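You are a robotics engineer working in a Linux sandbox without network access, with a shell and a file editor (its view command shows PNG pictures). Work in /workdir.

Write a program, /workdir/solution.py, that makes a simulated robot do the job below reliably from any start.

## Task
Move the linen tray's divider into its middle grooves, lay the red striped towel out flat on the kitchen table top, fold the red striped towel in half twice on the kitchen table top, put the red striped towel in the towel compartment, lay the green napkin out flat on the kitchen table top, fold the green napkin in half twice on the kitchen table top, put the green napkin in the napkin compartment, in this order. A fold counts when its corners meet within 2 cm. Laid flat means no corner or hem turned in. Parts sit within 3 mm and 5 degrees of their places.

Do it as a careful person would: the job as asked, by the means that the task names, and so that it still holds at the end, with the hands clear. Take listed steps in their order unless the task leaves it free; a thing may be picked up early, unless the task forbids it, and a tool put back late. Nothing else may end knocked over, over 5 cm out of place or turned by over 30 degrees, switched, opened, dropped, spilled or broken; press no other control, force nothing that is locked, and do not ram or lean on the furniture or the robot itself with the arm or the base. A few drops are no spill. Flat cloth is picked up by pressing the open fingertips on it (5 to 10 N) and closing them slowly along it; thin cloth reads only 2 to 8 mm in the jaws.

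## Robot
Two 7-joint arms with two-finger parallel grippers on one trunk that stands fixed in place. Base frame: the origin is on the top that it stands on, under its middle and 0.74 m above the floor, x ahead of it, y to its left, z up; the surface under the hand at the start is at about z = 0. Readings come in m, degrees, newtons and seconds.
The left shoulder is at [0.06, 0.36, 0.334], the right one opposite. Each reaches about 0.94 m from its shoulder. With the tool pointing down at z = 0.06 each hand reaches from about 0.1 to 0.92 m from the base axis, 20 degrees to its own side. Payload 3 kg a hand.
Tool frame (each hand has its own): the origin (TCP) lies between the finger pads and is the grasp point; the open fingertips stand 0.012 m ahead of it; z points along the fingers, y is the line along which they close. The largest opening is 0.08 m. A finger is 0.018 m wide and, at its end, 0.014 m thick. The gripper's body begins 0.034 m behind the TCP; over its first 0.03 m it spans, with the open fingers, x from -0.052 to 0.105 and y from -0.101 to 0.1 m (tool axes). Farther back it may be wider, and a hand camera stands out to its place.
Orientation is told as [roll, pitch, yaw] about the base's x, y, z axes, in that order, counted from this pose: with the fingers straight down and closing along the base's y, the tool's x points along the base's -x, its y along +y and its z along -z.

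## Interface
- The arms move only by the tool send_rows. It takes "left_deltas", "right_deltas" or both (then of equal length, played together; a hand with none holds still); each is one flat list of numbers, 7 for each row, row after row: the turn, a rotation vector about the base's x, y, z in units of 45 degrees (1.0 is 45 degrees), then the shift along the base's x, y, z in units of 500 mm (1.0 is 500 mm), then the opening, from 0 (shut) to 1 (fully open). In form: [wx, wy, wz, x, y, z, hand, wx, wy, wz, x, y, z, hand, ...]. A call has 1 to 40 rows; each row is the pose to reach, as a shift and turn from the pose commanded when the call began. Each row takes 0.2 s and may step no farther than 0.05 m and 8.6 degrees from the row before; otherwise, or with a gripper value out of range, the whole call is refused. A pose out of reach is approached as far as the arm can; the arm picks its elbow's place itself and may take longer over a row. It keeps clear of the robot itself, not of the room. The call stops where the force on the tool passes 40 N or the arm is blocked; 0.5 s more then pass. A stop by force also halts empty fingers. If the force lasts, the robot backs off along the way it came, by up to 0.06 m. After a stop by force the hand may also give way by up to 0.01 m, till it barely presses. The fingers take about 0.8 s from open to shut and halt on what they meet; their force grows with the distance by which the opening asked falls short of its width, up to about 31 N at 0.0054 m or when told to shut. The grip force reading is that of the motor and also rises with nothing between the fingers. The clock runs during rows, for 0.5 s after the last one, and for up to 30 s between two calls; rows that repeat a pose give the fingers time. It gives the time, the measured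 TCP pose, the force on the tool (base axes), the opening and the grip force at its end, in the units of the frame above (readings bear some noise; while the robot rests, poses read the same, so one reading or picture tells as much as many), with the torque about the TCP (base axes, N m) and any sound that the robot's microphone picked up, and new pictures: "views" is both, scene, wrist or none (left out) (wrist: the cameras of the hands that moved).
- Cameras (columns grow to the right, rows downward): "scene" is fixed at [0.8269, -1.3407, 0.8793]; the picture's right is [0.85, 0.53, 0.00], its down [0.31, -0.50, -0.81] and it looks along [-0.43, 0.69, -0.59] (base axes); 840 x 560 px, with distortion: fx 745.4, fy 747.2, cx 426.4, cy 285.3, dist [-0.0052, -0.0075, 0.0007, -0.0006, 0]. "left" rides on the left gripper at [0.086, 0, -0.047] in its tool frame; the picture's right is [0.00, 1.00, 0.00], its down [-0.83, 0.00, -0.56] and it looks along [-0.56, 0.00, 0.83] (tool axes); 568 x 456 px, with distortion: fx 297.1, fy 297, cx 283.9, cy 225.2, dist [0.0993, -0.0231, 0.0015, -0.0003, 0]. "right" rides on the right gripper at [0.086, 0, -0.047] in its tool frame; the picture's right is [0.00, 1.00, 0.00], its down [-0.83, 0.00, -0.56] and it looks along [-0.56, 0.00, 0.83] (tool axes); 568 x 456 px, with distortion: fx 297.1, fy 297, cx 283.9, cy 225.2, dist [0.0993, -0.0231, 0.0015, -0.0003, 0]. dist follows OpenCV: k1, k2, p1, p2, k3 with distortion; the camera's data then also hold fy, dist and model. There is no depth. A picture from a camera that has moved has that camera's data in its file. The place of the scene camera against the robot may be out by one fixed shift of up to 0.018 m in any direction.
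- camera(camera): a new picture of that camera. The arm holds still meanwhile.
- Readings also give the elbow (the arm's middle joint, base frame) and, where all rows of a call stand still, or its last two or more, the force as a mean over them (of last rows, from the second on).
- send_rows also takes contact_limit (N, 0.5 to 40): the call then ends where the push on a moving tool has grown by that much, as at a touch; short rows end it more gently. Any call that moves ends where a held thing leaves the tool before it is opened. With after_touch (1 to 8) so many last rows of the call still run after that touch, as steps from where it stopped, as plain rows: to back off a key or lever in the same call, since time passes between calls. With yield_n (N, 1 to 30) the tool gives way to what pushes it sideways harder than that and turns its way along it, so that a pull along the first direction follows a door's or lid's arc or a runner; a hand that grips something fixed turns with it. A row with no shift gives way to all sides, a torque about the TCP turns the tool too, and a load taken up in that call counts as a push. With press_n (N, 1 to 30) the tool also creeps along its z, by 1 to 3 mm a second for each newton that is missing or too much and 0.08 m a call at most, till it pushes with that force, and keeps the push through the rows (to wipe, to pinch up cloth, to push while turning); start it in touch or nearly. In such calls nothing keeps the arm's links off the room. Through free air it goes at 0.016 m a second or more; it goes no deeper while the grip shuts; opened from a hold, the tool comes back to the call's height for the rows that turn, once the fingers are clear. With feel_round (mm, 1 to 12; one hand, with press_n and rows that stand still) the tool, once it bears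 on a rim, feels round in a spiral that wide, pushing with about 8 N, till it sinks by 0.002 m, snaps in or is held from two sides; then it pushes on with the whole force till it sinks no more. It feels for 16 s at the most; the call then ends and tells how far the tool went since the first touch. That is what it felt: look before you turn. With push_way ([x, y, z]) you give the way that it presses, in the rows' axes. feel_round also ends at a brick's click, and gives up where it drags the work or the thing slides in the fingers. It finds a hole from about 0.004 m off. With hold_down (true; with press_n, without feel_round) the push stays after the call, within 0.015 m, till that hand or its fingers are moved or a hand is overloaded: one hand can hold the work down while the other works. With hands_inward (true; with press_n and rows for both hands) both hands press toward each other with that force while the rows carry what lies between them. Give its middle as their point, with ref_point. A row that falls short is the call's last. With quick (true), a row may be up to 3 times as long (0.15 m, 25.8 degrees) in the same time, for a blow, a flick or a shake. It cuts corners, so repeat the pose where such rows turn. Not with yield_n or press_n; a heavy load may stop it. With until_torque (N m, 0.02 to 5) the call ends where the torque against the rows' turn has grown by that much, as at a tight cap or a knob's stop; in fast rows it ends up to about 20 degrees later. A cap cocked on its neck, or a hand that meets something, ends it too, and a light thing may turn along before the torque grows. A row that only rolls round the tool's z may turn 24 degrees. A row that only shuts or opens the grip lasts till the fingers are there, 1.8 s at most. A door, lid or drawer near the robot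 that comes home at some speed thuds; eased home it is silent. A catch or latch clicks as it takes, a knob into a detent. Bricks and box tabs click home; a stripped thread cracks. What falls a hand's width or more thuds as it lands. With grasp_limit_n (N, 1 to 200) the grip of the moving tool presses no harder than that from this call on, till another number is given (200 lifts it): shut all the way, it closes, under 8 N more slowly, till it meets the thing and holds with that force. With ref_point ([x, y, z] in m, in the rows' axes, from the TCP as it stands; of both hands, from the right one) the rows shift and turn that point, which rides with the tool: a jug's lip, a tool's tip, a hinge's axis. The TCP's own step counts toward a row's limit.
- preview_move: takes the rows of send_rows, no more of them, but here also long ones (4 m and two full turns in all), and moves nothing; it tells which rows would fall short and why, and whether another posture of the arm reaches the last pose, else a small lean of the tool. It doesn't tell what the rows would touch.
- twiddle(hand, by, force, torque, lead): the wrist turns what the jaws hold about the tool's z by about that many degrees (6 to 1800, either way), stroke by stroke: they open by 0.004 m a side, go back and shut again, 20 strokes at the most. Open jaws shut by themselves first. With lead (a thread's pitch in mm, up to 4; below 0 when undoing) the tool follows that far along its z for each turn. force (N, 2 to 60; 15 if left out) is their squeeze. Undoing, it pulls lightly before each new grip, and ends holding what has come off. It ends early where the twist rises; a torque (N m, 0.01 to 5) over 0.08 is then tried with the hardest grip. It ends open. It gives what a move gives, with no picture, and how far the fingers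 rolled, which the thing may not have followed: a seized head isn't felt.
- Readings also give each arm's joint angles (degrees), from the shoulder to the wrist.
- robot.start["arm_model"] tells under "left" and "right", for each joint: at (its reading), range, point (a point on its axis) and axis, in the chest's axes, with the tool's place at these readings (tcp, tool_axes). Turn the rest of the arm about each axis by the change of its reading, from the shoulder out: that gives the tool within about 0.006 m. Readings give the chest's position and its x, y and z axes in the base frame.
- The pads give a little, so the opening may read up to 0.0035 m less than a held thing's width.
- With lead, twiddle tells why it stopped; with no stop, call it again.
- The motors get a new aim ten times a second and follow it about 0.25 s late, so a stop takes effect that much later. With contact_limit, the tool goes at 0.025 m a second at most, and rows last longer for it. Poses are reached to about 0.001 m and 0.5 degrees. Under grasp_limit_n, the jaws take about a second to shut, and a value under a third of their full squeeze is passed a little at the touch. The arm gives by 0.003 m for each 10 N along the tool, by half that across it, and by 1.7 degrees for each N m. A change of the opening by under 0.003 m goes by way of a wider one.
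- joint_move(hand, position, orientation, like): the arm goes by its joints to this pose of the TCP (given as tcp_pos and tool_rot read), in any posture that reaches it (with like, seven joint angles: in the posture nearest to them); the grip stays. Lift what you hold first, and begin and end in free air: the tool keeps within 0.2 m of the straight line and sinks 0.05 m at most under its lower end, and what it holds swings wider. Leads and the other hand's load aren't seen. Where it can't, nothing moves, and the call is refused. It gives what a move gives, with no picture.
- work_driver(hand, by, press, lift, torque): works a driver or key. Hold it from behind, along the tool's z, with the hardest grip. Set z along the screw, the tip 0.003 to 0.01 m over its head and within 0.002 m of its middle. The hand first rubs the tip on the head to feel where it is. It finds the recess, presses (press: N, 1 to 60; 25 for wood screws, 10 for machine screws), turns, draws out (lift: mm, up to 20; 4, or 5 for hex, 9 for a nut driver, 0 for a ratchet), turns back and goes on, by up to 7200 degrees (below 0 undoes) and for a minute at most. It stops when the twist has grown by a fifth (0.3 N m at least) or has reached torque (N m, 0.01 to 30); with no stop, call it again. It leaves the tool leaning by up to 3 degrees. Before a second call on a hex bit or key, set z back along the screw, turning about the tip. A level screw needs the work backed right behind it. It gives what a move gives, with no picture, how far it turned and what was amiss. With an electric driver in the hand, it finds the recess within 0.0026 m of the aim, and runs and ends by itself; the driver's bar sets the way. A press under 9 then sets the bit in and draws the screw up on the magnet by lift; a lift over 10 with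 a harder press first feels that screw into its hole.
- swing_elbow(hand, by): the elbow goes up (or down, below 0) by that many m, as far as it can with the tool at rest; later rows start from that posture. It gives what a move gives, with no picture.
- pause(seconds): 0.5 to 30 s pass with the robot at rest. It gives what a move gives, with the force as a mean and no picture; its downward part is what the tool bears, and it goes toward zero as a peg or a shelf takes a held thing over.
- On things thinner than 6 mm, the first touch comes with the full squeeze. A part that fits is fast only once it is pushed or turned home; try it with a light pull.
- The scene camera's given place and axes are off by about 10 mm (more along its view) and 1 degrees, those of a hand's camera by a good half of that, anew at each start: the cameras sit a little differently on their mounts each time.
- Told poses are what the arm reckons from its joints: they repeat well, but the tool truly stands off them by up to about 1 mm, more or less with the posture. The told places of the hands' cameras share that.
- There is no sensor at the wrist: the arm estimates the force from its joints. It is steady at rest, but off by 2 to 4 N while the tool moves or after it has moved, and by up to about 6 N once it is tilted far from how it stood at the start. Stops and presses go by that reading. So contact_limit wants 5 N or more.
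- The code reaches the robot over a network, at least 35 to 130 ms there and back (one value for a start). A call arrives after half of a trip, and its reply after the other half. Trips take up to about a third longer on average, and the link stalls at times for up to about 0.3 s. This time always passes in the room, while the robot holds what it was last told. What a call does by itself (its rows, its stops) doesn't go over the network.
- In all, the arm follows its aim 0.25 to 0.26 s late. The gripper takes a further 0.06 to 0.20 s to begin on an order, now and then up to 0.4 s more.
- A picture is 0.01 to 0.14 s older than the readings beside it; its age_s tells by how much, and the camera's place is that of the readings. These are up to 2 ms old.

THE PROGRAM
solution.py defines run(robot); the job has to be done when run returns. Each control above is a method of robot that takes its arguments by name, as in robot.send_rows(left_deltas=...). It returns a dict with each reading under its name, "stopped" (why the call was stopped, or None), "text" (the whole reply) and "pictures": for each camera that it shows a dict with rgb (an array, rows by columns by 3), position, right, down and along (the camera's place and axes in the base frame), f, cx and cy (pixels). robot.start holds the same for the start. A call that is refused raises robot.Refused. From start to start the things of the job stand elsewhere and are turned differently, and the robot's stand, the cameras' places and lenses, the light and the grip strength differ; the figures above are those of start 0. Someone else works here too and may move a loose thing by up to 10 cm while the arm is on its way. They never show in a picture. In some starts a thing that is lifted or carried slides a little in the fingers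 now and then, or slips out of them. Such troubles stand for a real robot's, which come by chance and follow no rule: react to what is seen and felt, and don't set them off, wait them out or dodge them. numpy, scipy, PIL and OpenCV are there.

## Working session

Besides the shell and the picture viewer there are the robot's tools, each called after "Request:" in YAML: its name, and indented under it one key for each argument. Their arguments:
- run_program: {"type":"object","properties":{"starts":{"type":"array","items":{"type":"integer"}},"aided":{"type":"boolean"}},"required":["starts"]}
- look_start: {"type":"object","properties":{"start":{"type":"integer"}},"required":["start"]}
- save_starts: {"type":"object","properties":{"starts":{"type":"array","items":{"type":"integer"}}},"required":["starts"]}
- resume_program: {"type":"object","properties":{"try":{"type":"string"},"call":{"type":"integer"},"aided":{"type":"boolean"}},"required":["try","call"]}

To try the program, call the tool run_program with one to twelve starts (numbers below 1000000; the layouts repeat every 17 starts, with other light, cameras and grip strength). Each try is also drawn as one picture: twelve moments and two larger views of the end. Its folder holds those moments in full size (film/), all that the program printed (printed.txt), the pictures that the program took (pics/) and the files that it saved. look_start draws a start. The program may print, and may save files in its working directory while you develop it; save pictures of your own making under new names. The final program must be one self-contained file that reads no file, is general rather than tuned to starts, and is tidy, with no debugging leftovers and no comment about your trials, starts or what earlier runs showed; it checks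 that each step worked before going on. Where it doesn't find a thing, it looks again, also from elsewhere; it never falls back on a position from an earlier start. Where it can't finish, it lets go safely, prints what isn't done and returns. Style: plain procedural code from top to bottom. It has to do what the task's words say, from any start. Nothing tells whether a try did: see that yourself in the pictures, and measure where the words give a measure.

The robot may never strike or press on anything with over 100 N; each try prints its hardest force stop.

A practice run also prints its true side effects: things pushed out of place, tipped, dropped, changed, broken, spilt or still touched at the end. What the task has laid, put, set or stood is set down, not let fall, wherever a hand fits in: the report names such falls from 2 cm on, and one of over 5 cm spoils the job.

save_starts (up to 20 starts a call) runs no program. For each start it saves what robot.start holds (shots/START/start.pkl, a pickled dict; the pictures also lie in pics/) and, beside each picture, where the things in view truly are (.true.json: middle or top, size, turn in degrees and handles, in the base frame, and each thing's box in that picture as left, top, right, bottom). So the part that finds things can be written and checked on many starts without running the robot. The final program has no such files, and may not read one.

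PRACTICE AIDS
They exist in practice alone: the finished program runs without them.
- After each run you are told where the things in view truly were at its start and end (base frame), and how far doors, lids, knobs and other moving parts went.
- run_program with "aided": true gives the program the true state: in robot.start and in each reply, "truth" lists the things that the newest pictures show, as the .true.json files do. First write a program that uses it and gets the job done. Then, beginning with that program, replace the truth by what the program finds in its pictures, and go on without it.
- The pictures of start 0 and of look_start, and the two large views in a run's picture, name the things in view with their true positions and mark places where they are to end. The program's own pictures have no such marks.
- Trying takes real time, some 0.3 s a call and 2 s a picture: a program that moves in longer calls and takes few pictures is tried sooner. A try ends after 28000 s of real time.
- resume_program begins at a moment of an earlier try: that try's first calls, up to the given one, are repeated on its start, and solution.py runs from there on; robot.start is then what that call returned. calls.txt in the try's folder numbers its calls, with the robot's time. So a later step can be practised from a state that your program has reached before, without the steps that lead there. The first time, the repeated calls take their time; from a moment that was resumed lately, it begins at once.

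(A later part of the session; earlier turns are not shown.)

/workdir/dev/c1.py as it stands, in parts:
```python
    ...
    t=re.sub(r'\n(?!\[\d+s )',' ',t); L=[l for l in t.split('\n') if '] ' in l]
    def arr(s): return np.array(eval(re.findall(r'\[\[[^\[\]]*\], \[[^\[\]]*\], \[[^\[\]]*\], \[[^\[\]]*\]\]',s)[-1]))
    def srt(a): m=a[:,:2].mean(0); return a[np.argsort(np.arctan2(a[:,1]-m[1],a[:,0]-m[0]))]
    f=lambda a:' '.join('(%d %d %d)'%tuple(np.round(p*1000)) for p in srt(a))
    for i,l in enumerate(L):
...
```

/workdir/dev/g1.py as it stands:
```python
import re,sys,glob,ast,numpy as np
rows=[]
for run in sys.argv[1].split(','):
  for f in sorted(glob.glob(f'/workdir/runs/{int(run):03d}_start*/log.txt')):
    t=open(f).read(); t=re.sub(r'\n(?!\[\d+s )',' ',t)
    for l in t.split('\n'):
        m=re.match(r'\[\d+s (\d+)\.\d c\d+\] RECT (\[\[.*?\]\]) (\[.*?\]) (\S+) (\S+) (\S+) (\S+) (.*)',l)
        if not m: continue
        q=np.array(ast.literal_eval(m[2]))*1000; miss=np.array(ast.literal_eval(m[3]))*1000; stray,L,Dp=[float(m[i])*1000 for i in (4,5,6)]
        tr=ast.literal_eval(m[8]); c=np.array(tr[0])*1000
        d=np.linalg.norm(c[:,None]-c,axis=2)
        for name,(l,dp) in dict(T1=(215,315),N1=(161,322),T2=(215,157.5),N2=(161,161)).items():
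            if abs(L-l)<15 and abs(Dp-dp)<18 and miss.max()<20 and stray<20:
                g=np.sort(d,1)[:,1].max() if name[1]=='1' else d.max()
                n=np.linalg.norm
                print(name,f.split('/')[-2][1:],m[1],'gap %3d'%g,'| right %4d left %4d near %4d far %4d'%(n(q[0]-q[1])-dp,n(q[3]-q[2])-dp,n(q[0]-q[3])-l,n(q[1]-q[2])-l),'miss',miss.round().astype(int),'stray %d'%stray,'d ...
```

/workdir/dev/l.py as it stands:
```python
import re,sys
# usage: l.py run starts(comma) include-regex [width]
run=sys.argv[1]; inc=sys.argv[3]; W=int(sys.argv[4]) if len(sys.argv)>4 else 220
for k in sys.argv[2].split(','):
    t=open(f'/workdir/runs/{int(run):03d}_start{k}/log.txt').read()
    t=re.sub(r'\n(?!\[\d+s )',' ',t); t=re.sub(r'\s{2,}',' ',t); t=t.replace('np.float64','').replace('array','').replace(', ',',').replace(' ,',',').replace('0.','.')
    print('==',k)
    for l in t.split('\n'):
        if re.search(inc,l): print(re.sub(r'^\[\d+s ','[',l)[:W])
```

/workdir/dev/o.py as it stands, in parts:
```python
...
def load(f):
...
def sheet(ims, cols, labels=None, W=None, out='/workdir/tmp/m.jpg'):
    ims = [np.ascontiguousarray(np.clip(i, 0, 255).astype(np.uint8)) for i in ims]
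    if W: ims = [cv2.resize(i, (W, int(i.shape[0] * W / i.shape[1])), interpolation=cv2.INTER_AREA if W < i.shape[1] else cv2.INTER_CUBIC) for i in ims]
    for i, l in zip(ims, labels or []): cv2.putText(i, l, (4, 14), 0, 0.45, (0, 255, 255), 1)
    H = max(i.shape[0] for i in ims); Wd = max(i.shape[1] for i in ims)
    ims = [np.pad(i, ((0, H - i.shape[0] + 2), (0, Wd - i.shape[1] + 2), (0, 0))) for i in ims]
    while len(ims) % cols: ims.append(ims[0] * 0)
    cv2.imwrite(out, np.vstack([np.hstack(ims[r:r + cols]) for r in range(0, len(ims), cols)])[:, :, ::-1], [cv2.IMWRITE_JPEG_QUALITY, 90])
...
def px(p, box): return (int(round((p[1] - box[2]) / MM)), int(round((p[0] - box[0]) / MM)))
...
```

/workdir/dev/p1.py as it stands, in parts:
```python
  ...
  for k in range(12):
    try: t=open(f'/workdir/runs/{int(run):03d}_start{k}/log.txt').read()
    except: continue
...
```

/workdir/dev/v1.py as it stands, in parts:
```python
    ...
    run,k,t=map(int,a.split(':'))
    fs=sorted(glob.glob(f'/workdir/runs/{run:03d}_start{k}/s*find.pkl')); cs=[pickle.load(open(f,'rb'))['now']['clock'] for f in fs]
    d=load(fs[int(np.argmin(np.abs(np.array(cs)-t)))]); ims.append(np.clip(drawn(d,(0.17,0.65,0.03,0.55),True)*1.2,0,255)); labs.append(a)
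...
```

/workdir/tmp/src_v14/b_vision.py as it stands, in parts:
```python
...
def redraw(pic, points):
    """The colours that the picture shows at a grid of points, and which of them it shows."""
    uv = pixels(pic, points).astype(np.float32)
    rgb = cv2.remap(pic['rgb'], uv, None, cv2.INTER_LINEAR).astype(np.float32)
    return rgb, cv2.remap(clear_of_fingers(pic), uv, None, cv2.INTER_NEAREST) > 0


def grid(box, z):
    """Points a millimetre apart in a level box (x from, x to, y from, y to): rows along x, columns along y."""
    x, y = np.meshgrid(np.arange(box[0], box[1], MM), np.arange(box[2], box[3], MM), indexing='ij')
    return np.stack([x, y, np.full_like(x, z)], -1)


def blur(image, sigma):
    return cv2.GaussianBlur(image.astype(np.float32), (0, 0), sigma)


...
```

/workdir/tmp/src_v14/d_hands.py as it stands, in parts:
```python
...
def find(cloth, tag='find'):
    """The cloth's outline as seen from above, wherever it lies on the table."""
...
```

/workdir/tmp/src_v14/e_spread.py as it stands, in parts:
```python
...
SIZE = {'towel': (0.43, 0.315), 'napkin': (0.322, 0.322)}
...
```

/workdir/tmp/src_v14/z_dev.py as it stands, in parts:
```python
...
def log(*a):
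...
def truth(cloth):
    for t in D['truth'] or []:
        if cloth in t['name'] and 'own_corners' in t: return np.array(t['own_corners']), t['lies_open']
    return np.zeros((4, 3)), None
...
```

```bash
cd /workdir/dev; python s.py 27 0,1,3,6,7,10,11,12,13,15,16 | sed -E 's/REGRIP [LR] [^ ]+ [^ ]+ ?(F\[?0?)?//g; s/ZIP (\.[0-9]+) [^ ]+/Z\1/g; s/UNFLIP [^ ]+/UF/g' | cut -c1-260; python g1.py 27 | sort -k1,1 -k5,5n
```

```text
== 0 0
  seat:yes CLOTH towel 
  48s[N 0.27] e0.4 Rmiss 
  64s[N 0.29] e1.6 RX102 * hang.612 !the towel slipped out! 
  96s[N 0.23] e1.4 * R3 hang.434 e1.1 LX122 * e7.7 LX123 * hang.466 e1.4 R25 T.432 next1.5 R33 T.398 hung UF 
  272s[N 0.75] hem1.3far R25 L25 T.402 OUT 
  307s[N 0.83] SLID 
  322s[0 1.0] SMOOTH 
  345s[0 1.0] R25 L25  FOLD FOLD 
  390s[1 0.52] * L37 Z.0076 TWO FOLD FOLD 
  446s[2 0.26] L39 R65 PLOW CARRY PUT STOWED CLOTH napkin 
  493s[N 0.24] e0.3 R25 hang.373 e1.7 L22 hang.368 e0.3 * R19 hang.474 e1.6 * L21 T.410 next3.0 R21 T.258 T.262 hung 
  679s[N 0.87] hem1.8far R24 L19 T.285 OUT 
  722s[N 0.85] SLID STOPPED Traceback (most recent call last
== 1 1
  seat:yes CLOTH napkin 
  44s[N 0.18] e0.3 * R25 hang.340 e5.7 L25 hang.419 e-0. R21 T.370 next2.9 R28 T.246 hung UF 
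  187s[N 0.39] hem4.7near RX106 L23 T.268 hung 
  224s[N 0.58] hem5.1far (row 8 (left hand): LEFT TOOL; the commande) R21 L3 T.195 hung 
  265s[N 0.74] hem1.9near * * R18 L23 T.276 OUT 
  317s[N 0.8] SLID 
  332s[0 0.98] SMOOTH 
  355s[0 0.98] R21 L21  FOLD FOLD 
  401s[1 0.51] (40N) (40N) L23 Z.0074 TWO FOLD FOLD UF 
  449s[N 0.29] e0.4 L18 hang.352 e0.6 R21 hang.381 e0.2 L23 T.457 next2.9 R37 T.270 hung 
  585s[N 0.32] e2.3 R44 hang.160 e1.2 * * L23 hang.262 e0.9 R35 hang.288 e2.9 L23 hang.371 e1.7 R32 T.367
== 3 3
  seat:yes CLOTH napkin 
  45s[N 0.21] e0.5 R25 hang.316 e1.0 L28 hang.411 e0.3 R22 T.329 next2.4 R2 T.247 hung UF 
  187s[N 0.75] hem3.1near R2 L17 T.270 OUT 
  226s[N 0.82] SLID 
  240s[0 0.99] SMOOTH 
  263s[0 0.99] R2 L2  FOLD FOLD 
  305s[1 0.51] (40N) L25 Z.0073 TWO FOLD FOLD 
  351s[2 0.26] L25 * R34 PLOW CARRY PUT STOWED CLOTH towel 
  403s[N 0.3] e0.7 * R45 hang.324 e3.1 L28 hang.315 e0.5 R2 hang.428 e1.2 * L25 T.411 nextinf 
  565s[N 0.54] heminf e2.3 R42 hang.392 e2.5 L17 hang.477 e3.2 R39 T.414 nextinf 
  671s[N 0.66] hem3.0far R2 L2 T.395 OUT 
  713s[N 0.92] SLID STOPPED Traceback (most recent call last
== 6 6
  seat:yes CLOTH towel 
  48s[N 0.3] e0.9 (40N) (40N) (40N) Rmiss 
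  69s[N 0.3] e1.4 RX126 * hang.339 e3.4 L39 hang.472 e5.5 R25 T.447 nextinf 
  182s[N 0.46] hem5.5near Rmiss L25 !a pinch missed! 
  205s[N 0.47] e0.5 L28 hang.52 e2.3 R28 T.464 next0.5 * R25 T.409 hung 
  321s[N 0.88] hem1.3far R25 L25 T.408 OUT 
  355s[N 0.87] SLID 
  369s[0 1.0] SMOOTH 
  392s[0 1.0] R25 L25 , FOLD FOLD 
  432s[1 0.52] L22 Z.0073 TWO FOLD FOLD 
  480s[N 0.26] e0.4 * L28 hang.327 e0.5 * R28 hang.456 e0.8 * * L2 T.517 nextinf 
  610s[N 0.43] heminf e0.6 L28 hang.564 e2.1 * R64 T.485 next0.7 * R28 T.407 hung STOPPED Traceback (most recent call last
== 7 7
  seat:yes CLOTH napkin 
  42s[N 0.17] e0.6 R27 hang.336 e0.4 L21 hang.455 e-0. * R25 T.376 next2.3 R25 T.264 hung UF 
  180s[N 0.46] hem4.4near RX107 * L17 T.251 hung 
  224s[N 0.32] e0.7 * R46 hang.221 e6.7 L27 hang.309 e1.1 * * R17 hang.330 e1.4 L21 hang.362 e0.6 R23 T.330 next2.3 * R25 T.270 hung UF 
  449s[N 0.68] hem2.0far R23 L82 * T.290 OUT 
  490s[N 0.81] SLID 
  504s[N 0.91] hem2.0near R23 * L21 T.278 OUT 
  551s[N 0.86] SLID 
  567s[N 0.99] SMOOTH 
  590s[0 1.0] (row 23 (left hand): BLOCKED a) !row 23 (left hand): BLOCKED! 
  602s[0 1.0] R21 L19  FOLD FOLD 
  643s[1 0.5] L23 Z.0076 TWO FOLD FOLD 
  686s[2 0.26] * L23 R34 PLOW CARRY PUT STOWED CLOTH towel STOPPED Traceback (most recent call last END ['the towel'] 
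== 10 10
  seat:yes CLOTH towel 
  46s[N 0.3] e0.6 (40N) (40N) (40N) * R24 hang.457 e0.5 L18 hang.513 e1.7 R24 T.467 next2.2 * R24 T.359 hung 
  198s[0 1.0] SMOOTH 
  222s[0 1.0] R26 L26   FOLD FOLD 
  266s[1 0.52] L36 Z.0068 TWO FOLD FOLD 
  307s[2 0.25] * L5 (40N) * Rmiss PLOW * R66 PLOW CARRY PUT STOWED CLOTH napkin 
  365s[N 0.17] e0.3 * R3 hang.290 e0.9 L28 hang.352 e0.6 R72 * hang.420 e0.4 L2 T.426 next1.2 R2 T.294 hung UF 
  541s[N 0.9] hem1.8far R2 * L2 T.292 OUT 
  584s[N 0.85] SLID 
  598s[0 1.0] SMOOTH 
  620s[0 1.0] (reach:row 23 (row 23: meet the other arm; short by 0) R2 L2  FOLD FOLD 
  661s[1 0.5] (40N) L26 (40N) Z.0076 TWO FOLD FOLD UF 
  710s[2 0.25] * L28 * R46 PLOW CARRY PUT
== 11 11
  seat:yes CLOTH napkin 
  42s[N 0.18] e0.2 R31 hang.287 e0.4 L27 hang.334 e1.4 R24 hang.361 e3.8 L24 T.296 next3.7 R2 T.218 hung UF 
  221s[N 0.45] heminf e0.7 R2 hang.390 e3.1 L2 T.340 nextinf UF 
  302s[N 0.41] hem6.8far (reach:row 14 (row 14: meet the other arm; short by 0) (reach:row 1 (row 1: meet the other arm; short by 0.0) !out of reach! 
  317s[N 0.41] e1.9 RX112 hang.402 e4.2 L2 T.347 next3.4 R17 T.236 hung 
  414s[N 0.75] hem2.1far R2 L2 T.290 T.292 OUT 
  451s[N 0.81] SLID 
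  465s[0 0.99] SMOOTH 
  487s[0 0.99] (reach:row 22 (row 22: meet the other arm; short by 0) R2 L2   FOLD FOLD 
  528s[N 0.5] hem2.7near R27 L2 T.282 OUT 
  572s[N 0.43] e0.3 R27 hang.297 e1.2 L27 hang.325 e2.4 R2 hang.319 e3.9 L2 hang.357 e-0. R17 T.328 nextinf STOPPED Traceback (most recent call last
== 12 12
  seat:yes CLOTH napkin 
  44s[N 0.16] e0.3 * R7 * hang.225 e1.0 * L2 hang.307 e0.3 R2 hang.440 e0.5 L22 T.404 next2.1 R22 T.28 T.283 hung 
  219s[N 0.88] hem1.1far R25 L2 T.289 OUT 
  254s[N 0.86] SLID 
  268s[N 0.99] SMOOTH 
  293s[0 0.99] * R2 L22 *   FOLD FOLD 
  344s[N 0.5] hem3.4near R3 * L3 T.296 OUT UF 
  396s[N 0.3] SLID 
  420s[N 0.5] e0.6 * R22 hang.272 e1.1 LX127 hang.371 e-0. R3 T.293 next1.9 RX105 T.33 hung UF 
  574s[N 0.71] hem2.7far R25 * L2 T.273 OUT 
  616s[N 0.83] SLID 
  631s[0 0.97] SMOOTH 
  654s[0 0.97] R22 L2 *  FOLD FOLD 
  702s[N 0.53] hem1.9near * R2 * L2 T.271 OUT
== 13 13
  seat:yes CLOTH napkin 
  43s[N 0.26] e0.6 * R22 hang.285 e0.3 L22 hang.438 e-0. R99 * T.383 next0.5 * R22 T.288 hung UF 
  188s[0 0.98] SMOOTH 
  210s[0 0.98] R22 * L22   FOLD FOLD 
  261s[1 0.5] * L26 Z.0068 TWO FOLD FOLD 
  306s[2 0.27] L33 * R4 PLOW CARRY PUT (row 3 (left hand): the arm was blocked (upper arm on somethin) !row 3 (left hand): the arm was blocked (upper arm on someth! !in set_down row 3 (left hand): the arm was blocked (upper a! 
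  356s[2 0.27] FETCH L2 
  386s[N 0.23] e1.7 * R22 hang.323 e0.4 (40N) (40N) (40N) * L31 hang.293 e1.7 R24 hang.369 e1.0 L26 T.302 next1.4 * R22 T.294 hung UF 
  571s[N 0.79] hem4.1far R24 L22 T.238 hung 
  607s[N 0.88] hem2.8near R31 * L22 T.262 T.263 OUT 
  652s[N 0.8] (40N) (40N) (40N) (40N) SLID (40N) 
  675s[N 0.88] hem1.4near R33 LX141 (row 11 (left hand): LEFT TOOL; the command) !row 11 (left hand): LEFT TOOL; the comma! 
  718s[N 0.24] e1.0 R22 hang.312
== 15 15
  seat:yes CLOTH napkin 
  47s[N 0.18] e0.2 * R25 hang.341 e5.8 * L25 hang.424 e-0. * R27 T.349 next1.7 * R19 T.281 hung UF 
  210s[N 0.87] hem1.5far R27 * L21 T.285 OUT 
  253s[N 0.78] SLID 
  269s[0 0.98] SMOOTH 
  294s[0 0.98] * R21 L21   FOLD FOLD 
  342s[1 0.5] (40N) (40N) (40N) L27 Z.0076 TWO FOLD FOLD UF 
  402s[2 0.26] L34 R42 PLOW CARRY PUT (row 3 (left hand): the arm was blocked (upper arm on somethin) !row 3 (left hand): the arm was blocked (upper arm on someth! 
  450s[2 0.26] FETCH * * L17 
  494s[N 0.24] e0.8 R36 hang.316 e1.6 * L4 hang.311 e1.7 R25 hang.278 e0.4 L73 hang.345 e1.2 * R36 hang.344 e1.4 * L21 T.395 next2.8 R19 T.275 hung
== 16 16
  seat:yes CLOTH napkin 
  44s[N 0.18] e0.2 R31 hang.303 e0.4 * L2 hang.415 e-0. R2 T.412 next3.1 R23 T.265 hung UF 
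  196s[N 0.46] hem3.4near R35 * * L16 T.254 OUT 
  252s[N 0.38] e1.4 R31 hang.385 e0.5 L27 T.402 next1.2 R23 T.293 hung 
  359s[N 0.89] hem1.1far R2 L2 T.288 OUT 
  393s[N 0.82] SLID 
  409s[0 1.0] SMOOTH 
  432s[0 1.0] (reach:row 23 (row 23: meet the other arm; short by 0) * R2 L2   FOLD FOLD 
  482s[1 0.5] (40N) (40N) (40N) Lmiss !the fingers did not get both layers! 
  504s[1 0.51] (40N) (40N) (40N) L23 Z.0078 TWO FOLD FOLD UF 
  551s[2 0.27] L27 * R35 PLOW CARRY PUT STOWED CLOTH towel 
  599s[N 0.24] e1.1 (40N) (40N) (40N) Rmiss 
  616s[N 0.25] e2.1 * R23 hang.323 e0.5 L27 hang.578 e3.0 * R27 T.496 next0.6
N1 27_start13 261 gap   3 | right    5 left    0 near   -1 far   -1 miss [4 2 0 1] stray 3 diag 10 zmax 6
N1 27_start10 661 gap   4 | right    0 left    4 near   -2 far    1 miss [4 3 1 2] stray 3 diag 1 zmax 6
N1 27_start16 482 gap   4 | right    1 left    6 near    1 far    0 miss [4 1 2 1] stray 2 diag 0 zmax 3
N1 27_start16 504 gap   4 | right    1 left   -4 near    0 far    1 miss [6 5 2 2] stray 4 diag 0 zmax 3
N1 27_start1 401 gap   5 | right    6 left    0 near   -1 far    0 miss [5 4 1 2] stray 3 diag 0 zmax 3
N1 27_start3 305 gap   7 | right    5 left    4 near    0 far   -1 miss [7 3 2 0] stray 3 diag 5 zmax 6
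N1 27_start15 342 gap  10 | right    1 left   -2 near   -2 far    0 miss [2 8 1 2] stray 6 diag 0 zmax 9
N1 27_start12 344 gap  18 | right   12 left    4 near   -1 far   -4 miss [ 4 15  1  2] stray 11 diag -9 zmax 2
N1 27_start11 528 gap  22 | right   10 left    6 near   -1 far   -7 miss [13  4  4  7] stray 9 diag -2 zmax 10
N1 27_start7 643 gap  27 | right    5 left    3 near    1 far    0 miss [6 3 2 0] stray 3 diag 3 zmax 10
N1 27_start12 702 gap  57 | right   11 left   16 near   11 far   -6 miss [17  7  1 13] stray 19 diag -5 zmax 16
N2 27_start13 306 gap  10 | right    1 left    3 near    0 far    1 miss [2 2 2 1] stray 3 diag 7 zmax 3
N2 27_start10 710 gap  11 | right    0 left    3 near    2 far    1 miss [1 2 3 2] stray 2 diag 4 zmax 9
N2 27_start16 551 gap  11 | right    1 left    3 near    0 far    2 miss [1 4 3 4] stray 3 diag 0 zmax 2
N2 27_start13 356 gap  13 | right    5 left    8 near    1 far    8 miss [1 4 2 3] stray 2 diag -3 zmax 10
N2 27_start15 402 gap  13 | right    0 left    2 near    2 far    2 miss [1 5 1 2] stray 3 diag 1 zmax 6
N2 27_start3 351 gap  16 | right    0 left    4 near    0 far    2 miss [1 4 4 3] stray 2 diag 2 zmax 8
N2 27_start15 450 gap  17 | right    5 left    8 near    2 far    9 miss [0 9 2 4] stray 5 diag -8 zmax 12
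N2 27_start7 686 gap  30 | right    0 left    5 near    0 far    2 miss [1 0 4 3] stray 2 diag 5 zmax 18
T1 27_start0 390 gap   6 | right    1 left    2 near    1 far    2 miss [2 2 1 2] stray 3 diag -4 zmax 17
T1 27_start10 266 gap   6 | right    0 left   -1 near    2 far    4 miss [2 1 3 2] stray 2 diag 2 zmax 4
T1 27_start6 432 gap   8 | right    6 left    1 near    2 far    4 miss [1 4 1 2] stray 3 diag 5 zmax 9
T2 27_start0 446 gap  13 | right    4 left    4 near    6 far    2 miss [2 2 2 1] stray 2 diag 4 zmax 12
T2 27_start10 307 gap  13 | right    3 left    3 near    4 far    3 miss [1 1 3 1] stray 3 diag 5 zmax 4
T2 27_start6 480 gap  20 | right   -1 left    6 near    3 far    5 miss [ 0  3  4 15] stray 10 diag 7 zmax 11
```

```bash
cd /workdir/dev; cut -c1-250 ../runs/027_start14/log.txt | tail -32
```

```text
[90s 38.3 c23]    !! stopped in row 7 (left hand): the force on the tool changed by as much as was asked; the commanded pose now li [] L [0.352, -0.097, 0.105] [0, 0, -90] F[-1, 0, 0] w0.0057 g22 q[59, 20, -1, 129, 0, 30, -33]
[90s 38.3 c23] lowered 0.1003 L [0.352, -0.097, 0.105] [0, 0, -90] F[-1, 0, 0] w0.0057 g22 q[59, 20, -1, 129, 0, 30, -33]
[90s 38.3 c23] SEAT 0 0 0 no
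[109s 44.8 c25]    !! stopped in row 10 (left hand): the force on the tool changed by as much as was asked; the commanded pose now l [] L [0.386, 0.235, 0.053] [0, 0, -90] F[0, 1, 1] w0.0057 g22 q[37, 10, -12, 163, 15, 7, -80]
[109s 44.8 c25] lowered 0.0343 L [0.386, 0.235, 0.053] [0, 0, -90] F[0, 1, 1] w0.0057 g22 q[37, 10, -12, 163, 15, 7, -80]
[131s 52.9 c29]    !! stopped in row 7 (left hand): the force on the tool changed by as much as was asked; the commanded pose now li [] L [0.353, -0.097, 0.106] [0, 0, -90] F[0, 0, 1] w0.0057 g22 q[61, 20, -4, 128, 2, 30, -35]
[131s 52.9 c29] lowered 0.1001 L [0.353, -0.097, 0.106] [0, 0, -90] F[0, 0, 1] w0.0057 g22 q[61, 20, -4, 128, 2, 30, -35]
[131s 52.9 c29] SEAT 0 0 -0.5 no
[147s 59.4 c31]    !! stopped in row 10 (left hand): the force on the tool changed by as much as was asked; the commanded pose now l [] L [0.386, 0.235, 0.053] [0, 0, -90] F[0, 0, 0] w0.0057 g22 q[41, 10, -14, 162, 20, 7, -84]
[147s 59.4 c31] lowered 0.0341 L [0.386, 0.235, 0.053] [0, 0, -90] F[0, 0, 0] w0.0057 g22 q[41, 10, -14, 162, 20, 7, -84]
[157s 63.4 c34]    !! stopped in row 8 (left hand): the held thing left the tool; the commanded pose is now the measured one [] L [0.373, 0.12, 0.125] [0, 0, -90] F[0, 0, 0] w0.0 g17 q[54, -1, -17, 157, 0, 23, -52]
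[157s 63.4 c34] TROUBLE stopped in row 8 (left hand): the held thing left the tool; the commanded pose is now the measured one
[168s 68.1 c38] tray 0.6646 -0.2832 [0.3531, -0.0976]
[168s 68.1 c38] divider [-0.212, 0.199] 3.838
[173s 68.1 c39] tray 0.6728 -0.252 [0.353, -0.0976]
[173s 68.1 c39] divider [-0.212, 0.199] 3.7851
[178s 68.1 c40] tray 0.6731 -0.2591 [0.3531, -0.0976]
[178s 68.1 c40] divider [-0.212, 0.199] 3.7754
[183s 68.1 c41] tray 0.6694 -0.2644 [0.3531, -0.0976]
[183s 68.1 c41] divider [-0.212, 0.199] 3.6204
[189s 68.1 c42] tray 0.6707 -0.2712 [0.353, -0.0976]
[189s 68.1 c42] divider [-0.212, 0.199] 3.8613
[189s 68.1 c42] STOPPED Traceback (most recent call last):
  File "solution.py", line 1760, in run
    set_divider()
    ~~~~~~~~~~~^^
  File "solution.py", line 884, in set_divider
    raise Trouble('the divider is not in its middle grooves')
<run_path>.Trouble: the divider is not in its middle grooves

[199s 82.4 c44] elbow [39.7, -25.4, -70.2, 131.6, -27.9, 60.6, -74.5] L [0.46, 0.639, 0.3] [0, 0, -60] F[0, 0, 0] w0.0799 g0 q[8, -10, -41, 132, -9, 55, -88]
[199s 82.4 c44] END ['the divider', 'the towel', 'the napkin']
```

```bash
cd /workdir/dev; grep -h -E 'groove|divider edge|div grip|tray ' ../runs/027_start14/log.txt | head -6 | cut -c1-200; for f in ../runs/02[1-7]_start*/log.txt; do if grep -q 'SEAT.*no\|slipped\|left the tool' <(head -45 $f); then echo $f; head -60 $f | grep -E 'lowered|SEAT|left the tool' | sed -E 's/.*(lowered|SEAT|!!)/\1/; s/ q\[.*//; s/stopped in.*left the tool.*\[\]/LEFT/' | cut -c1-90 | head -9; fi; done; ls ../runs/02[1-7]_start*/log.txt | xargs grep -l 'SEAT' | wc -l; grep -n 'force on the tool\|23\b' ../runs/027_start14/calls.txt | cut -c1-200 | head
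```

```text
[65s 26.5 c16] tray 0.6449 -0.2645 [0.3538, -0.0975]
[65s 26.5 c16] groove -0.0014 0.9087
[65s 26.5 c16] groove -0.0015 0.2055
[70s 29.7 c18] divider edge -0.1106 7.2741
[77s 32.8 c20] div grip L [0.242, -0.097, 0.059] [0, 0, -90] F[0, 1, 1] w0.0057 g22 q[69, 21, 0, 138, 0, 20, -21] [0.2, 0.1, -90.3] -90.2645
[168s 68.1 c38] tray 0.6646 -0.2832 [0.3531, -0.0976]
../runs/023_start2/log.txt
!! LEFT R [0.494, 0.228, 0.016] [0, 0, 79] F[0, -1, 1] w0.0194 g1
../runs/023_start8/log.txt
!! LEFT R [0.35, -0.655, 0.446] [0, 0, -66] F[0, -2, 1] w0.0 g27
[155s 48.1 c27] TROUBLE stopped in row 21 (right hand): the held thing left the tool; the 
../runs/026_start1/log.txt
!! LEFT L [0.244, -0.097, 0.12] [0, 0, -90] F[0, 1, -1] w0.0 g31
[52s 27.1 c19] TROUBLE stopped in row 1 (left hand): the held thing left the tool; the com
lowered 0.1006 L [0.354, -0.099, 0.1] [0, 0, -90] F[-1, 1, 0] w0.0057 g41
lowered 0.0586 L [0.354, -0.099, 0.059] [0, 0, -90] F[-1, 0, 1] w0.0057 g41
SEAT 0 0 0 yes
../runs/026_start2/log.txt
!! LEFT L [0.244, -0.098, 0.121] [0, 0, -89] F[0, 0, 0] w0.0 g31
[47s 24.7 c19] TROUBLE stopped in row 2 (left hand): the held thing left the tool; the com
lowered 0.1007 L [0.354, -0.096, 0.101] [0, 0, -89] F[-2, 1, 1] w0.0058 g41
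lowered 0.0587 L [0.353, -0.096, 0.06] [0, 0, -89] F[-1, -1, 2] w0.0058 g41
SEAT 0 0 0 yes
../runs/026_start5/log.txt
lowered 0.0998 L [0.353, -0.099, 0.1] [0, 0, -89] F[-1, 0, 0] w0.0057 g44
lowered 0.0578 L [0.352, -0.099, 0.059] [0, 0, -90] F[0, 0, 1] w0.0057 g44
SEAT 0 0 0 yes
../runs/027_start0/log.txt
lowered 0.1012 L [0.354, -0.096, 0.102] [0, 0, -89] F[0, -1, 0] w0.0058 g31
lowered 0.0592 L [0.353, -0.096, 0.06] [0, 0, -90] F[1, -4, 3] w0.0057 g31
SEAT 0 0 0 yes
../runs/027_start14/log.txt
lowered 0.1003 L [0.352, -0.097, 0.105] [0, 0, -90] F[-1, 0, 0] w0.0057 g22
SEAT 0 0 0 no
lowered 0.0343 L [0.386, 0.235, 0.053] [0, 0, -90] F[0, 1, 1] w0.0057 g22
lowered 0.1001 L [0.353, -0.097, 0.106] [0, 0, -90] F[0, 0, 1] w0.0057 g22
SEAT 0 0 -0.5 no
lowered 0.0341 L [0.386, 0.235, 0.053] [0, 0, -90] F[0, 0, 0] w0.0057 g22
!! LEFT L [0.373, 0.12, 0.125] [0, 0, -90] F[0, 0, 0] w0.0 g17
[157s 63.4 c34] TROUBLE stopped in row 8 (left hand): the held thing left the tool; the co
31
13:13 23.4 s joint_move
14:14 23.5 s camera
23:23 38.3 s send_rows
```

```bash
cd /workdir/dev; for k in 13 15; do grep -A3 ' PUT ' ../runs/027_start$k/log.txt | cut -c1-420; done; for k in 3 7 16 10; do grep ' PUT ' ../runs/027_start$k/log.txt | tail -1 | cut -c1-420; done; python l.py 27 0,3,7,10,13,15,16 'PLOW|CARRY|STOWED' 330 | sed -E 's/ [LR] \[[^]]*\] \[[^]]*\] F\[[^]]*\] (w[^ ]+) g[0-9]+ q\[[^]]*\]/ \1/g' | cut -c1-190
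```

```text
[1388s 340.9 c176] PUT L [0.198, 0.001, 0.046] [7, -19, -91] F[1, -3, -1] w0.0031 g21 q[31, 29, 44, 162, 38, -32, -59] R [0.198, -0.122, 0.046] [8, 3, 90] F[0, 3, 1] w0.004 g25 q[54, 5, 7, 170, 22, 11, -49] [[0.328, -0.155, 0.007], [0.336, -0.144, 0.01], [0.335, -0.151, 0.007], [0.333, -0.153, 0.007]]
[1406s 347.5 c179]    !! stopped in row 3 (left hand): the arm was blocked (upper arm on something outside); the commanded pose is now  [] L [0.301, 0.055, 0.254] [11, -17, -91] F[0, 0, -1] w0.018 g0 q[9, -40, 49, 163, 57, 35, -78]
[1406s 347.5 c179] TROUBLE stopped in row 3 (left hand): the arm was blocked (upper arm on something outside); the commanded pose is now the measured one L [0.301, 0.055, 0.254] [11, -17, -91] F[0, 0, -1] w0.018 g0 q[9, -40, 49, 163, 57, 35, -78] R [0.293, -0.123, 0.19] [6, 0, 89] F[0, 1, 2] w0.0178 g0 q[46, -21, -2, 163, 5, 41, -50] 
[1412s 351.9 c182]    !! stopped in row 3 (left hand): the arm was blocked (upper arm on something outside); the commanded pose is now  [] L [0.308, 0.118, 0.382] [0, 0, -89] F[0, 0, -1] w0.0299 g0 q[5, -46, 31, 146, 23, 76, -67]
[1742s 434.3 c209] PUT L [0.198, 0.002, 0.046] [8, -19, -91] F[-2, -3, 0] w0.0032 g21 q[31, 29, 44, 162, 38, -33, -59] R [0.198, -0.124, 0.046] [8, 4, 90] F[1, 3, 0] w0.004 g21 q[44, 5, 16, 171, 17, 11, -47] [[0.337, -0.147, 0.012], [0.334, -0.142, 0.012], [0.327, -0.16, 0.007], [0.333, -0.151, 0.012]]
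[1760s 440.9 c212]    !! stopped in row 3 (left hand): the arm was blocked (upper arm on something outside); the commanded pose is now  [] L [0.301, 0.058, 0.257] [11, -18, -91] F[0, -1, 1] w0.0183 g0 q[11, -40, 47, 164, 56, 35, -78]
[1760s 440.9 c212] TROUBLE stopped in row 3 (left hand): the arm was blocked (upper arm on something outside); the commanded pose is now the measured one L [0.301, 0.058, 0.257] [11, -18, -91] F[0, -1, 1] w0.0183 g0 q[11, -40, 47, 164, 56, 35, -78] R [0.294, -0.124, 0.19] [7, 2, 90] F[1, -1, 0] w0.0181 g0 q[36, -20, 7, 162, 8, 44, -52] 
[1765s 445.2 c215]    !! stopped in row 3 (left hand): the arm was blocked (upper arm on something outside); the commanded pose is now  [] L [0.311, 0.134, 0.402] [0, 0, -89] F[0, 0, 0] w0.0302 g0 q[0, -49, 31, 144, 24, 80, -71]
[1533s 386.9 c203] PUT L [0.198, 0.004, 0.047] [7, -19, -91] F[0, -4, 0] w0.0025 g37 q[72, 21, -4, 166, -3, -28, -18] R [0.199, -0.12, 0.047] [8, 3, 90] F[0, 2, 3] w0.0034 g38 q[35, 5, 24, 170, 14, 11, -44] [[0.332, -0.153, 0.008], [0.336, -0.143, 0.015], [0.338, -0.144, 0.016], [0.33, -0.15, 0.007]]
[2931s 719.4 c365] PUT L [0.196, 0.004, 0.046] [8, -19, -91] F[1, -1, 0] w0.0023 g41 q[32, 29, 43, 162, 38, -33, -58] R [0.196, -0.12, 0.047] [8, 4, 90] F[0, 1, 0] w0.0034 g40 q[9, 7, 45, 171, -6, 11, -29] [[0.333, -0.15, 0.019], [0.313, -0.131, 0.009], [0.326, -0.153, 0.01], [0.326, -0.138, 0.027]]
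[2395s 585.1 c299] PUT L [0.196, 0.004, 0.047] [7, -19, -91] F[0, 0, 2] w0.0023 g34 q[78, 21, -10, 165, -8, -27, -13] R [0.195, -0.12, 0.046] [8, 3, 90] F[0, 0, 1] w0.0035 g35 q[21, 6, 35, 171, 5, 10, -37] [[0.334, -0.147, 0.008], [0.327, -0.153, 0.007], [0.328, -0.153, 0.008], [0.335, -0.147, 0.007]]
[2773s 744.9 c396] PUT L [0.197, 0.004, 0.046] [8, -19, -91] F[0, -2, 0] w0.0026 g32 q[65, 21, 4, 166, 4, -28, -24] R [0.196, -0.122, 0.046] [8, 3, 90] F[0, 2, 1] w0.0042 g21 q[26, 6, 32, 171, 9, 11, -40] [[0.332, -0.152, 0.018], [0.278, -0.144, 0.026], [0.325, -0.159, 0.007], [0.331, -0.152, 0.013]]
== 0
[466.9 c243] PLOW .0039 .0065 [[.579,.163,.001],[.585,.163,.005],[.583,.16,.012],[.574,.16,.001]]
[474.1 c246] CARRY w.0039 w.0061 [[.567,-.199,.114],[.592,-.202,.107],[.601,-.202,.112],[.564,-.201,.115]]
[487.2 c253] STOWED [[[.528,-.205,.007],[.53,-.207,.015],[.529,-.206,.022],[.522,-.207,.007]],.26] {'quad': [[.3852,-.2089],[.5326,-.2039],[.5328,.009],[.3841,.0097]],'missing': [.0023,.0013
== 3
[375.1 c198] PLOW .0025 .0034 [[.594,.168,.003],[.6,.175,.007],[.597,.169,.008],[.589,.165,.001]]
[381.9 c201] CARRY w.0025 w.0034 [[.38,-.139,.104],[.384,-.133,.107],[.385,-.141,.112],[.371,-.137,.106]]
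[394.9 c208] STOWED [[[.33,-.153,.008],[.333,-.143,.016],[.335,-.145,.017],[.328,-.151,.007]],.26] {'quad': [[.1716,-.1412],[.335,-.151],[.3441,.0132],[.1791,.0181]],'missing': [.0001,.0043,
== 7
[708.0 c360] PLOW .0023 .0034 [[.59,.161,.01],[.571,.183,.003],[.583,.161,.003],[.584,.167,.018]]
[715.0 c363] CARRY w.0023 w.0034 [[.386,-.139,.105],[.379,-.121,.124],[.362,-.134,.104],[.393,-.13,.112]]
[727.6 c370] STOWED [[[.331,-.15,.019],[.312,-.13,.009],[.324,-.154,.009],[.324,-.138,.027]],.26] {'quad': [[.1675,-.1413],[.3283,-.1516],[.3376,.0135],[.1689,.0179]],'missing': [.0016,.0016
== 10
[33.1 c175] PLOW .005 .007 [[.585,.161,.002],[.584,.164,.001],[.573,.157,.002],[.585,.161,.004]]
[34.4 c183] PLOW .005 .0066 [[.59,.165,.002],[.589,.168,.001],[.578,.161,.002],[.59,.165,.004]]
[347.2 c186] CARRY w.005 w.0064 [[.587,-.203,.107],[.586,-.202,.105],[.568,-.204,.11],[.597,-.201,.111]]
[36.6 c194] STOWED [[[.53,-.205,.009],[.529,-.206,.008],[.523,-.209,.008],[.529,-.205,.013]],.28] {'quad': [[.3702,-.21],[.5232,-.204],[.5219,.0094],[.3713,.0084]],'missing': [.0017,.0007,.0
[733.2 c391] PLOW .0028 .0046 [[.597,.162,.004],[.593,.164,.008],[.585,.162,.001],[.593,.168,.001]]
[739.9 c394] CARRY w.0026 w.0042 [[.376,-.139,.105],[.38,-.137,.11],[.36,-.137,.105],[.37,-.139,.105]]
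== 13
[329.5 c171] PLOW .0033 .004 [[.582,.157,.001],[.591,.165,.003],[.591,.161,.002],[.59,.162,.001]]
[336.3 c174] CARRY w.0031 w.004 [[.363,-.137,.105],[.379,-.136,.107],[.37,-.14,.104],[.367,-.142,.105]]
== 15
[422.7 c204] PLOW .0034 .0042 [[.593,.169,.006],[.591,.167,.006],[.585,.159,.001],[.592,.168,.005]]
[429.6 c207] CARRY w.0032 w.004 [[.378,-.136,.104],[.379,-.134,.109],[.367,-.137,.103],[.377,-.137,.105]]
== 16
[573.0 c294] PLOW .0027 .0035 [[.595,.171,.003],[.587,.17,.001],[.59,.175,.001],[.599,.175,.001]]
[579.9 c297] CARRY w.0023 w.0035 [[.382,-.138,.108],[.362,-.136,.105],[.373,-.137,.107],[.373,-.136,.104]]
[592.8 c304] STOWED [[[.333,-.147,.009],[.326,-.153,.007],[.327,-.153,.008],[.335,-.147,.007]],.27] {'quad': [[.1681,-.1412],[.3324,-.1557],[.3378,.0126],[.1727,.0175]],'missing': [.0013,.00
```

```bash
cd /workdir/dev; cat > t1.py <<'E'
import re,sys,ast,numpy as np
run=sys.argv[1]
for a in sys.argv[2:]:
    k,t0,t1=map(int,a.split(':')); print('==',k)
    t=open(f'/workdir/runs/{int(run):03d}_start{k}/log.txt').read(); t=re.sub(r'\n(?!\[\d+s )',' ',t)
    for l in t.split('\n'):
        m=re.match(r'\[\d+s (\d+)\.\d c\d+\] +(\S+ \S+)',l)
        if not m or not t0<=int(m[1])<=t1: continue
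        c=re.findall(r'\[\[[^\[\]]*\], \[[^\[\]]*\], \[[^\[\]]*\], \[[^\[\]]*\]\]',l)
        c=np.array(ast.literal_eval(c[-1])) if c else None
        w=re.findall(r'([LR]) \[([^\]]*)\] \[[^\]]*\] F\[[^\]]*\] w(\S+)',l)
        if c is None and not w or m[2].startswith(('elbow','!!','RESHUT')): continue
        print(m[1],m[2].split(' [')[0][:10],' '.join(f"{h}({' '.join(str(round(float(x)*1000)) for x in p.split(','))})w{float(x)*1000:.1f}" for h,p,x in w), '' if c is None or c.shape[1]<3 else ' '.join('(%d %d %d)'%tuple(np.round(p*1000)) for p in c))
E
python t1.py 27 7:567:690 11:465:530 12:268:345 12:631:703 1:400:450 6:430:481 3:263:306 16:432:483
```

```text
== 7
567 RECT  (597 478 1) (300 453 12) (275 154 1) (586 165 13)
576 pressed {' L(591 470 14)w4.0 R(586 166 14)w4.2 (599 478 0) (301 453 12) (275 154 1) (597 158 0)
584 pressed {' L(279 473 17)w3.8 R(278 163 14)w4.0 (587 491 1) (264 480 6) (275 154 0) (591 170 7)
590 RECT  (587 491 1) (275 470 19) (273 155 1) (591 170 7)
595 TROUBLE st L(572 326 234)w50.8 R(295 280 142)w51.0 
602 RECT  (587 491 1) (275 470 19) (273 155 1) (591 170 7)
617 PINCH ok R(283 318 15)w2.1 
617 PINCH ok L(574 326 15)w1.9 
620 REGRIP L L(572 326 25)w1.9 
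620 REGRIP R R(283 316 24)w1.9 
625 FOLD hung L(590 74 186)w1.7 R(301 74 186)w1.9 (611 71 14) (300 94 23) (286 76 17) (606 61 20)
629 FOLD laid L(591 315 24)w1.9 R(300 317 23)w1.9 (611 169 1) (304 189 1) (285 169 1) (606 174 10)
643 RECT  (611 169 1) (304 189 1) (285 169 1) (606 174 10)
655 PINCH ok L(449 321 16)w2.3 
667 ZIP 0.0076  (597 175 1) (316 199 1) (297 180 1) (592 180 10)
669 TWO 0.0034  (595 172 1) (319 195 1) (301 176 1) (590 177 10)
675 FOLD hung L(644 298 191)w2.3 R(644 164 191)w3.4 (655 146 28) (649 166 47) (635 148 32) (663 151 36)
679 FOLD laid L(452 314 30)w2.3 R(451 179 30)w3.4 (590 160 9) (570 182 3) (582 160 2) (584 166 18)
686 RECT  (590 160 10) (570 182 3) (582 160 2) (584 167 18)
== 11
465 RECT  (595 476 1) (600 157 6) (278 149 3) (273 465 1)
473 pressed {' L(582 466 14)w4.1 R(594 163 14)w4.4 (595 476 0) (602 157 0) (279 149 3) (273 465 1)
480 pressed {' L(282 462 18)w3.7 R(284 162 14)w4.4 (595 476 1) (600 157 6) (279 150 0) (270 468 1)
487 RECT  (595 476 1) (600 157 6) (279 149 2) (271 467 1)
504 PINCH ok R(291 311 15)w2.0 
504 PINCH ok L(581 312 15)w2.0 
507 REGRIP L L(580 312 27)w2.0 
507 REGRIP R R(290 309 25)w2.0 
512 FOLD hung L(591 74 186)w2.0 R(301 74 186)w2.0 (603 68 17) (591 50 41) (271 68 52) (285 81 30)
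517 FOLD laid L(590 315 21)w2.0 R(302 316 20)w2.0 (611 173 1) (599 186 4) (273 196 3) (288 178 10)
528 RECT  (610 172 1) (598 184 5) (274 195 4) (288 178 10)
== 12
268 RECT  (599 472 1) (594 153 8) (281 154 1) (290 469 21)
276 pressed {' L(592 466 14)w3.7 R(588 163 16)w4.3 (601 472 0) (596 152 0) (279 156 1) (294 472 21)
286 pressed {' L(284 469 17)w3.7 R(274 158 15)w4.3 (602 464 1) (586 144 2) (259 153 0) (278 477 4)
293 RECT  (602 464 1) (585 144 2) (260 154 1) (286 474 17)
312 PINCH ok R(288 317 17)w2.0 
312 PINCH ok L(578 304 15)w2.2 
321 REGRIP L L(577 304 27)w2.0 
321 REGRIP R R(287 315 28)w2.0 
326 FOLD hung L(592 76 186)w2.0 R(302 77 186)w2.0 (616 52 40) (609 54 29) (288 70 23) (309 94 26)
331 FOLD laid L(592 318 20)w2.2 R(302 318 21)w2.0 (624 190 3) (613 176 4) (286 170 1) (297 174 1)
344 RECT  (623 189 2) (611 175 2) (286 170 1) (297 174 1)
== 12
631 RECT  (267 463 1) (586 469 1) (591 157 10) (290 159 20)
639 pressed {' L(581 465 14)w4.3 R(591 166 16)w4.0 (267 463 1) (590 469 0) (594 157 0) (290 159 20)
647 pressed {' L(282 464 16)w3.7 R(286 165 15)w4.0 (267 463 1) (588 469 1) (593 156 6) (280 149 0)
654 RECT  (267 463 1) (588 469 1) (593 156 6) (284 153 16)
671 PINCH ok R(292 313 17)w2.2 
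671 PINCH ok L(580 313 15)w2.0 
678 REGRIP L L(578 313 26)w1.8 
680 REGRIP R R(292 312 27)w2.0 
685 FOLD hung L(590 76 186)w1.8 R(304 76 186)w2.0 (267 82 50) (583 77 17) (600 71 19) (291 56 31)
689 FOLD laid L(592 318 24)w1.8 R(304 318 23)w2.2 (255 226 4) (577 181 4) (600 177 7) (287 180 16)
702 RECT  (254 226 4) (575 182 4) (599 179 6) (286 180 16)
== 1
401 RECT  (282 169 2) (286 170 1) (611 171 3) (606 171 3)
417 PINCH ok L(452 318 16)w2.3 
425 ZIP 0.0074  (296 180 1) (293 185 2) (607 181 3) (598 178 2)
427 TWO 0.0021  (303 172 1) (293 186 3) (607 181 3) (596 177 2)
433 FOLD hung L(645 296 191)w2.3 R(645 164 191)w2.1 (633 147 29) (659 216 -5) (664 210 -5) (659 151 31)
437 FOLD laid L(452 310 30)w2.3 R(452 178 31)w2.1 (587 158 2) (628 220 -6) (630 217 3) (593 168 1)
449 UNFLIP L(566 299 372)w80.0 
449 RECT  (587 158 3) (628 220 -6) (630 217 3) (592 167 1)
== 6
432 RECT  (287 173 8) (603 175 9) (606 175 5) (288 178 1)
448 PINCH ok L(454 381 16)w2.2 
456 ZIP 0.0073  (304 187 9) (591 186 9) (593 185 5) (304 191 1)
459 TWO 0.0053  (307 178 9) (586 177 9) (588 176 5) (308 183 1)
465 FOLD hung L(646 354 188)w2.0 R(645 167 187)w5.3 (626 143 40) (659 150 35) (658 149 36) (645 152 32)
469 FOLD laid L(454 370 30)w2.2 R(454 182 32)w5.3 (572 156 2) (589 165 11) (589 162 7) (588 166 1)
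480 RECT  (573 155 1) (589 164 11) (589 161 7) (589 165 1)
== 3
263 RECT  (274 476 1) (599 476 1) (600 162 1) (279 158 1)
278 PINCH ok R(294 314 15)w2.0 
278 PINCH ok L(587 322 15)w2.0 
281 REGRIP L L(586 323 26)w2.0 
281 REGRIP R R(294 313 26)w1.7 
286 FOLD hung L(593 74 186)w2.0 R(301 74 186)w1.7 (291 97 16) (611 75 28) (607 75 21) (288 71 15)
290 FOLD laid L(594 316 21)w2.0 R(301 317 24)w1.7 (286 170 1) (610 176 6) (606 170 6) (284 172 1)
305 RECT  (286 171 1) (610 176 6) (606 170 6) (284 173 1)
== 16
432 RECT  (601 153 1) (275 158 2) (280 473 12) (600 477 6)
457 PINCH ok R(289 315 15)w2.0 
457 PINCH ok L(584 314 15)w2.0 
460 REGRIP L L(584 314 26)w2.0 
460 REGRIP R R(289 313 24)w2.0 
465 FOLD hung L(592 75 185)w2.0 R(298 75 186)w2.0 (612 76 20) (291 57 18) (294 92 20) (610 78 19)
469 FOLD laid L(593 317 21)w2.0 R(297 318 22)w2.0 (610 170 1) (285 172 3) (285 176 1) (610 173 0)
482 RECT  (610 170 1) (285 172 3) (285 176 1) (610 173 0)
```

```bash
cd /workdir/dev; cat > v2.py <<'E'
import sys,glob
from o import *
ims=[];labs=[]
for a in sys.argv[3:]:
    run,k,t=map(int,a.split(':'))
    fs=sorted(glob.glob(f'/workdir/runs/{run:03d}_start{k}/s*find.pkl')); cs=[pickle.load(open(f,'rb'))['now']['clock'] for f in fs]
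    d=load(fs[int(np.argmin(np.abs(np.array(cs)-t)))]); box=(0.25,0.65,0.12,0.42)
    rgb=redraw(d['pic'],grid(box,0.002))[0]; g=np.log(rgb.sum(-1)+10); im=np.clip(128+(blur(g,0.8)-blur(g,12))*700,0,255)
    im=np.ascontiguousarray(np.repeat(im[...,None],3,-1).astype(np.uint8))
    for cloth in SIZE:
        for p in truth(cloth)[0]: cv2.circle(im,px(p,box),2,(255,0,0),-1)
    ims.append(im); labs.append(a)
sheet(ims,int(sys.argv[1]),labs,int(sys.argv[2]))
E
python v2.py 4 380 27:7:643 27:7:686 27:11:528 27:12:344 27:12:702 27:1:449 27:6:480 27:3:351
```

```text
(no output)
```

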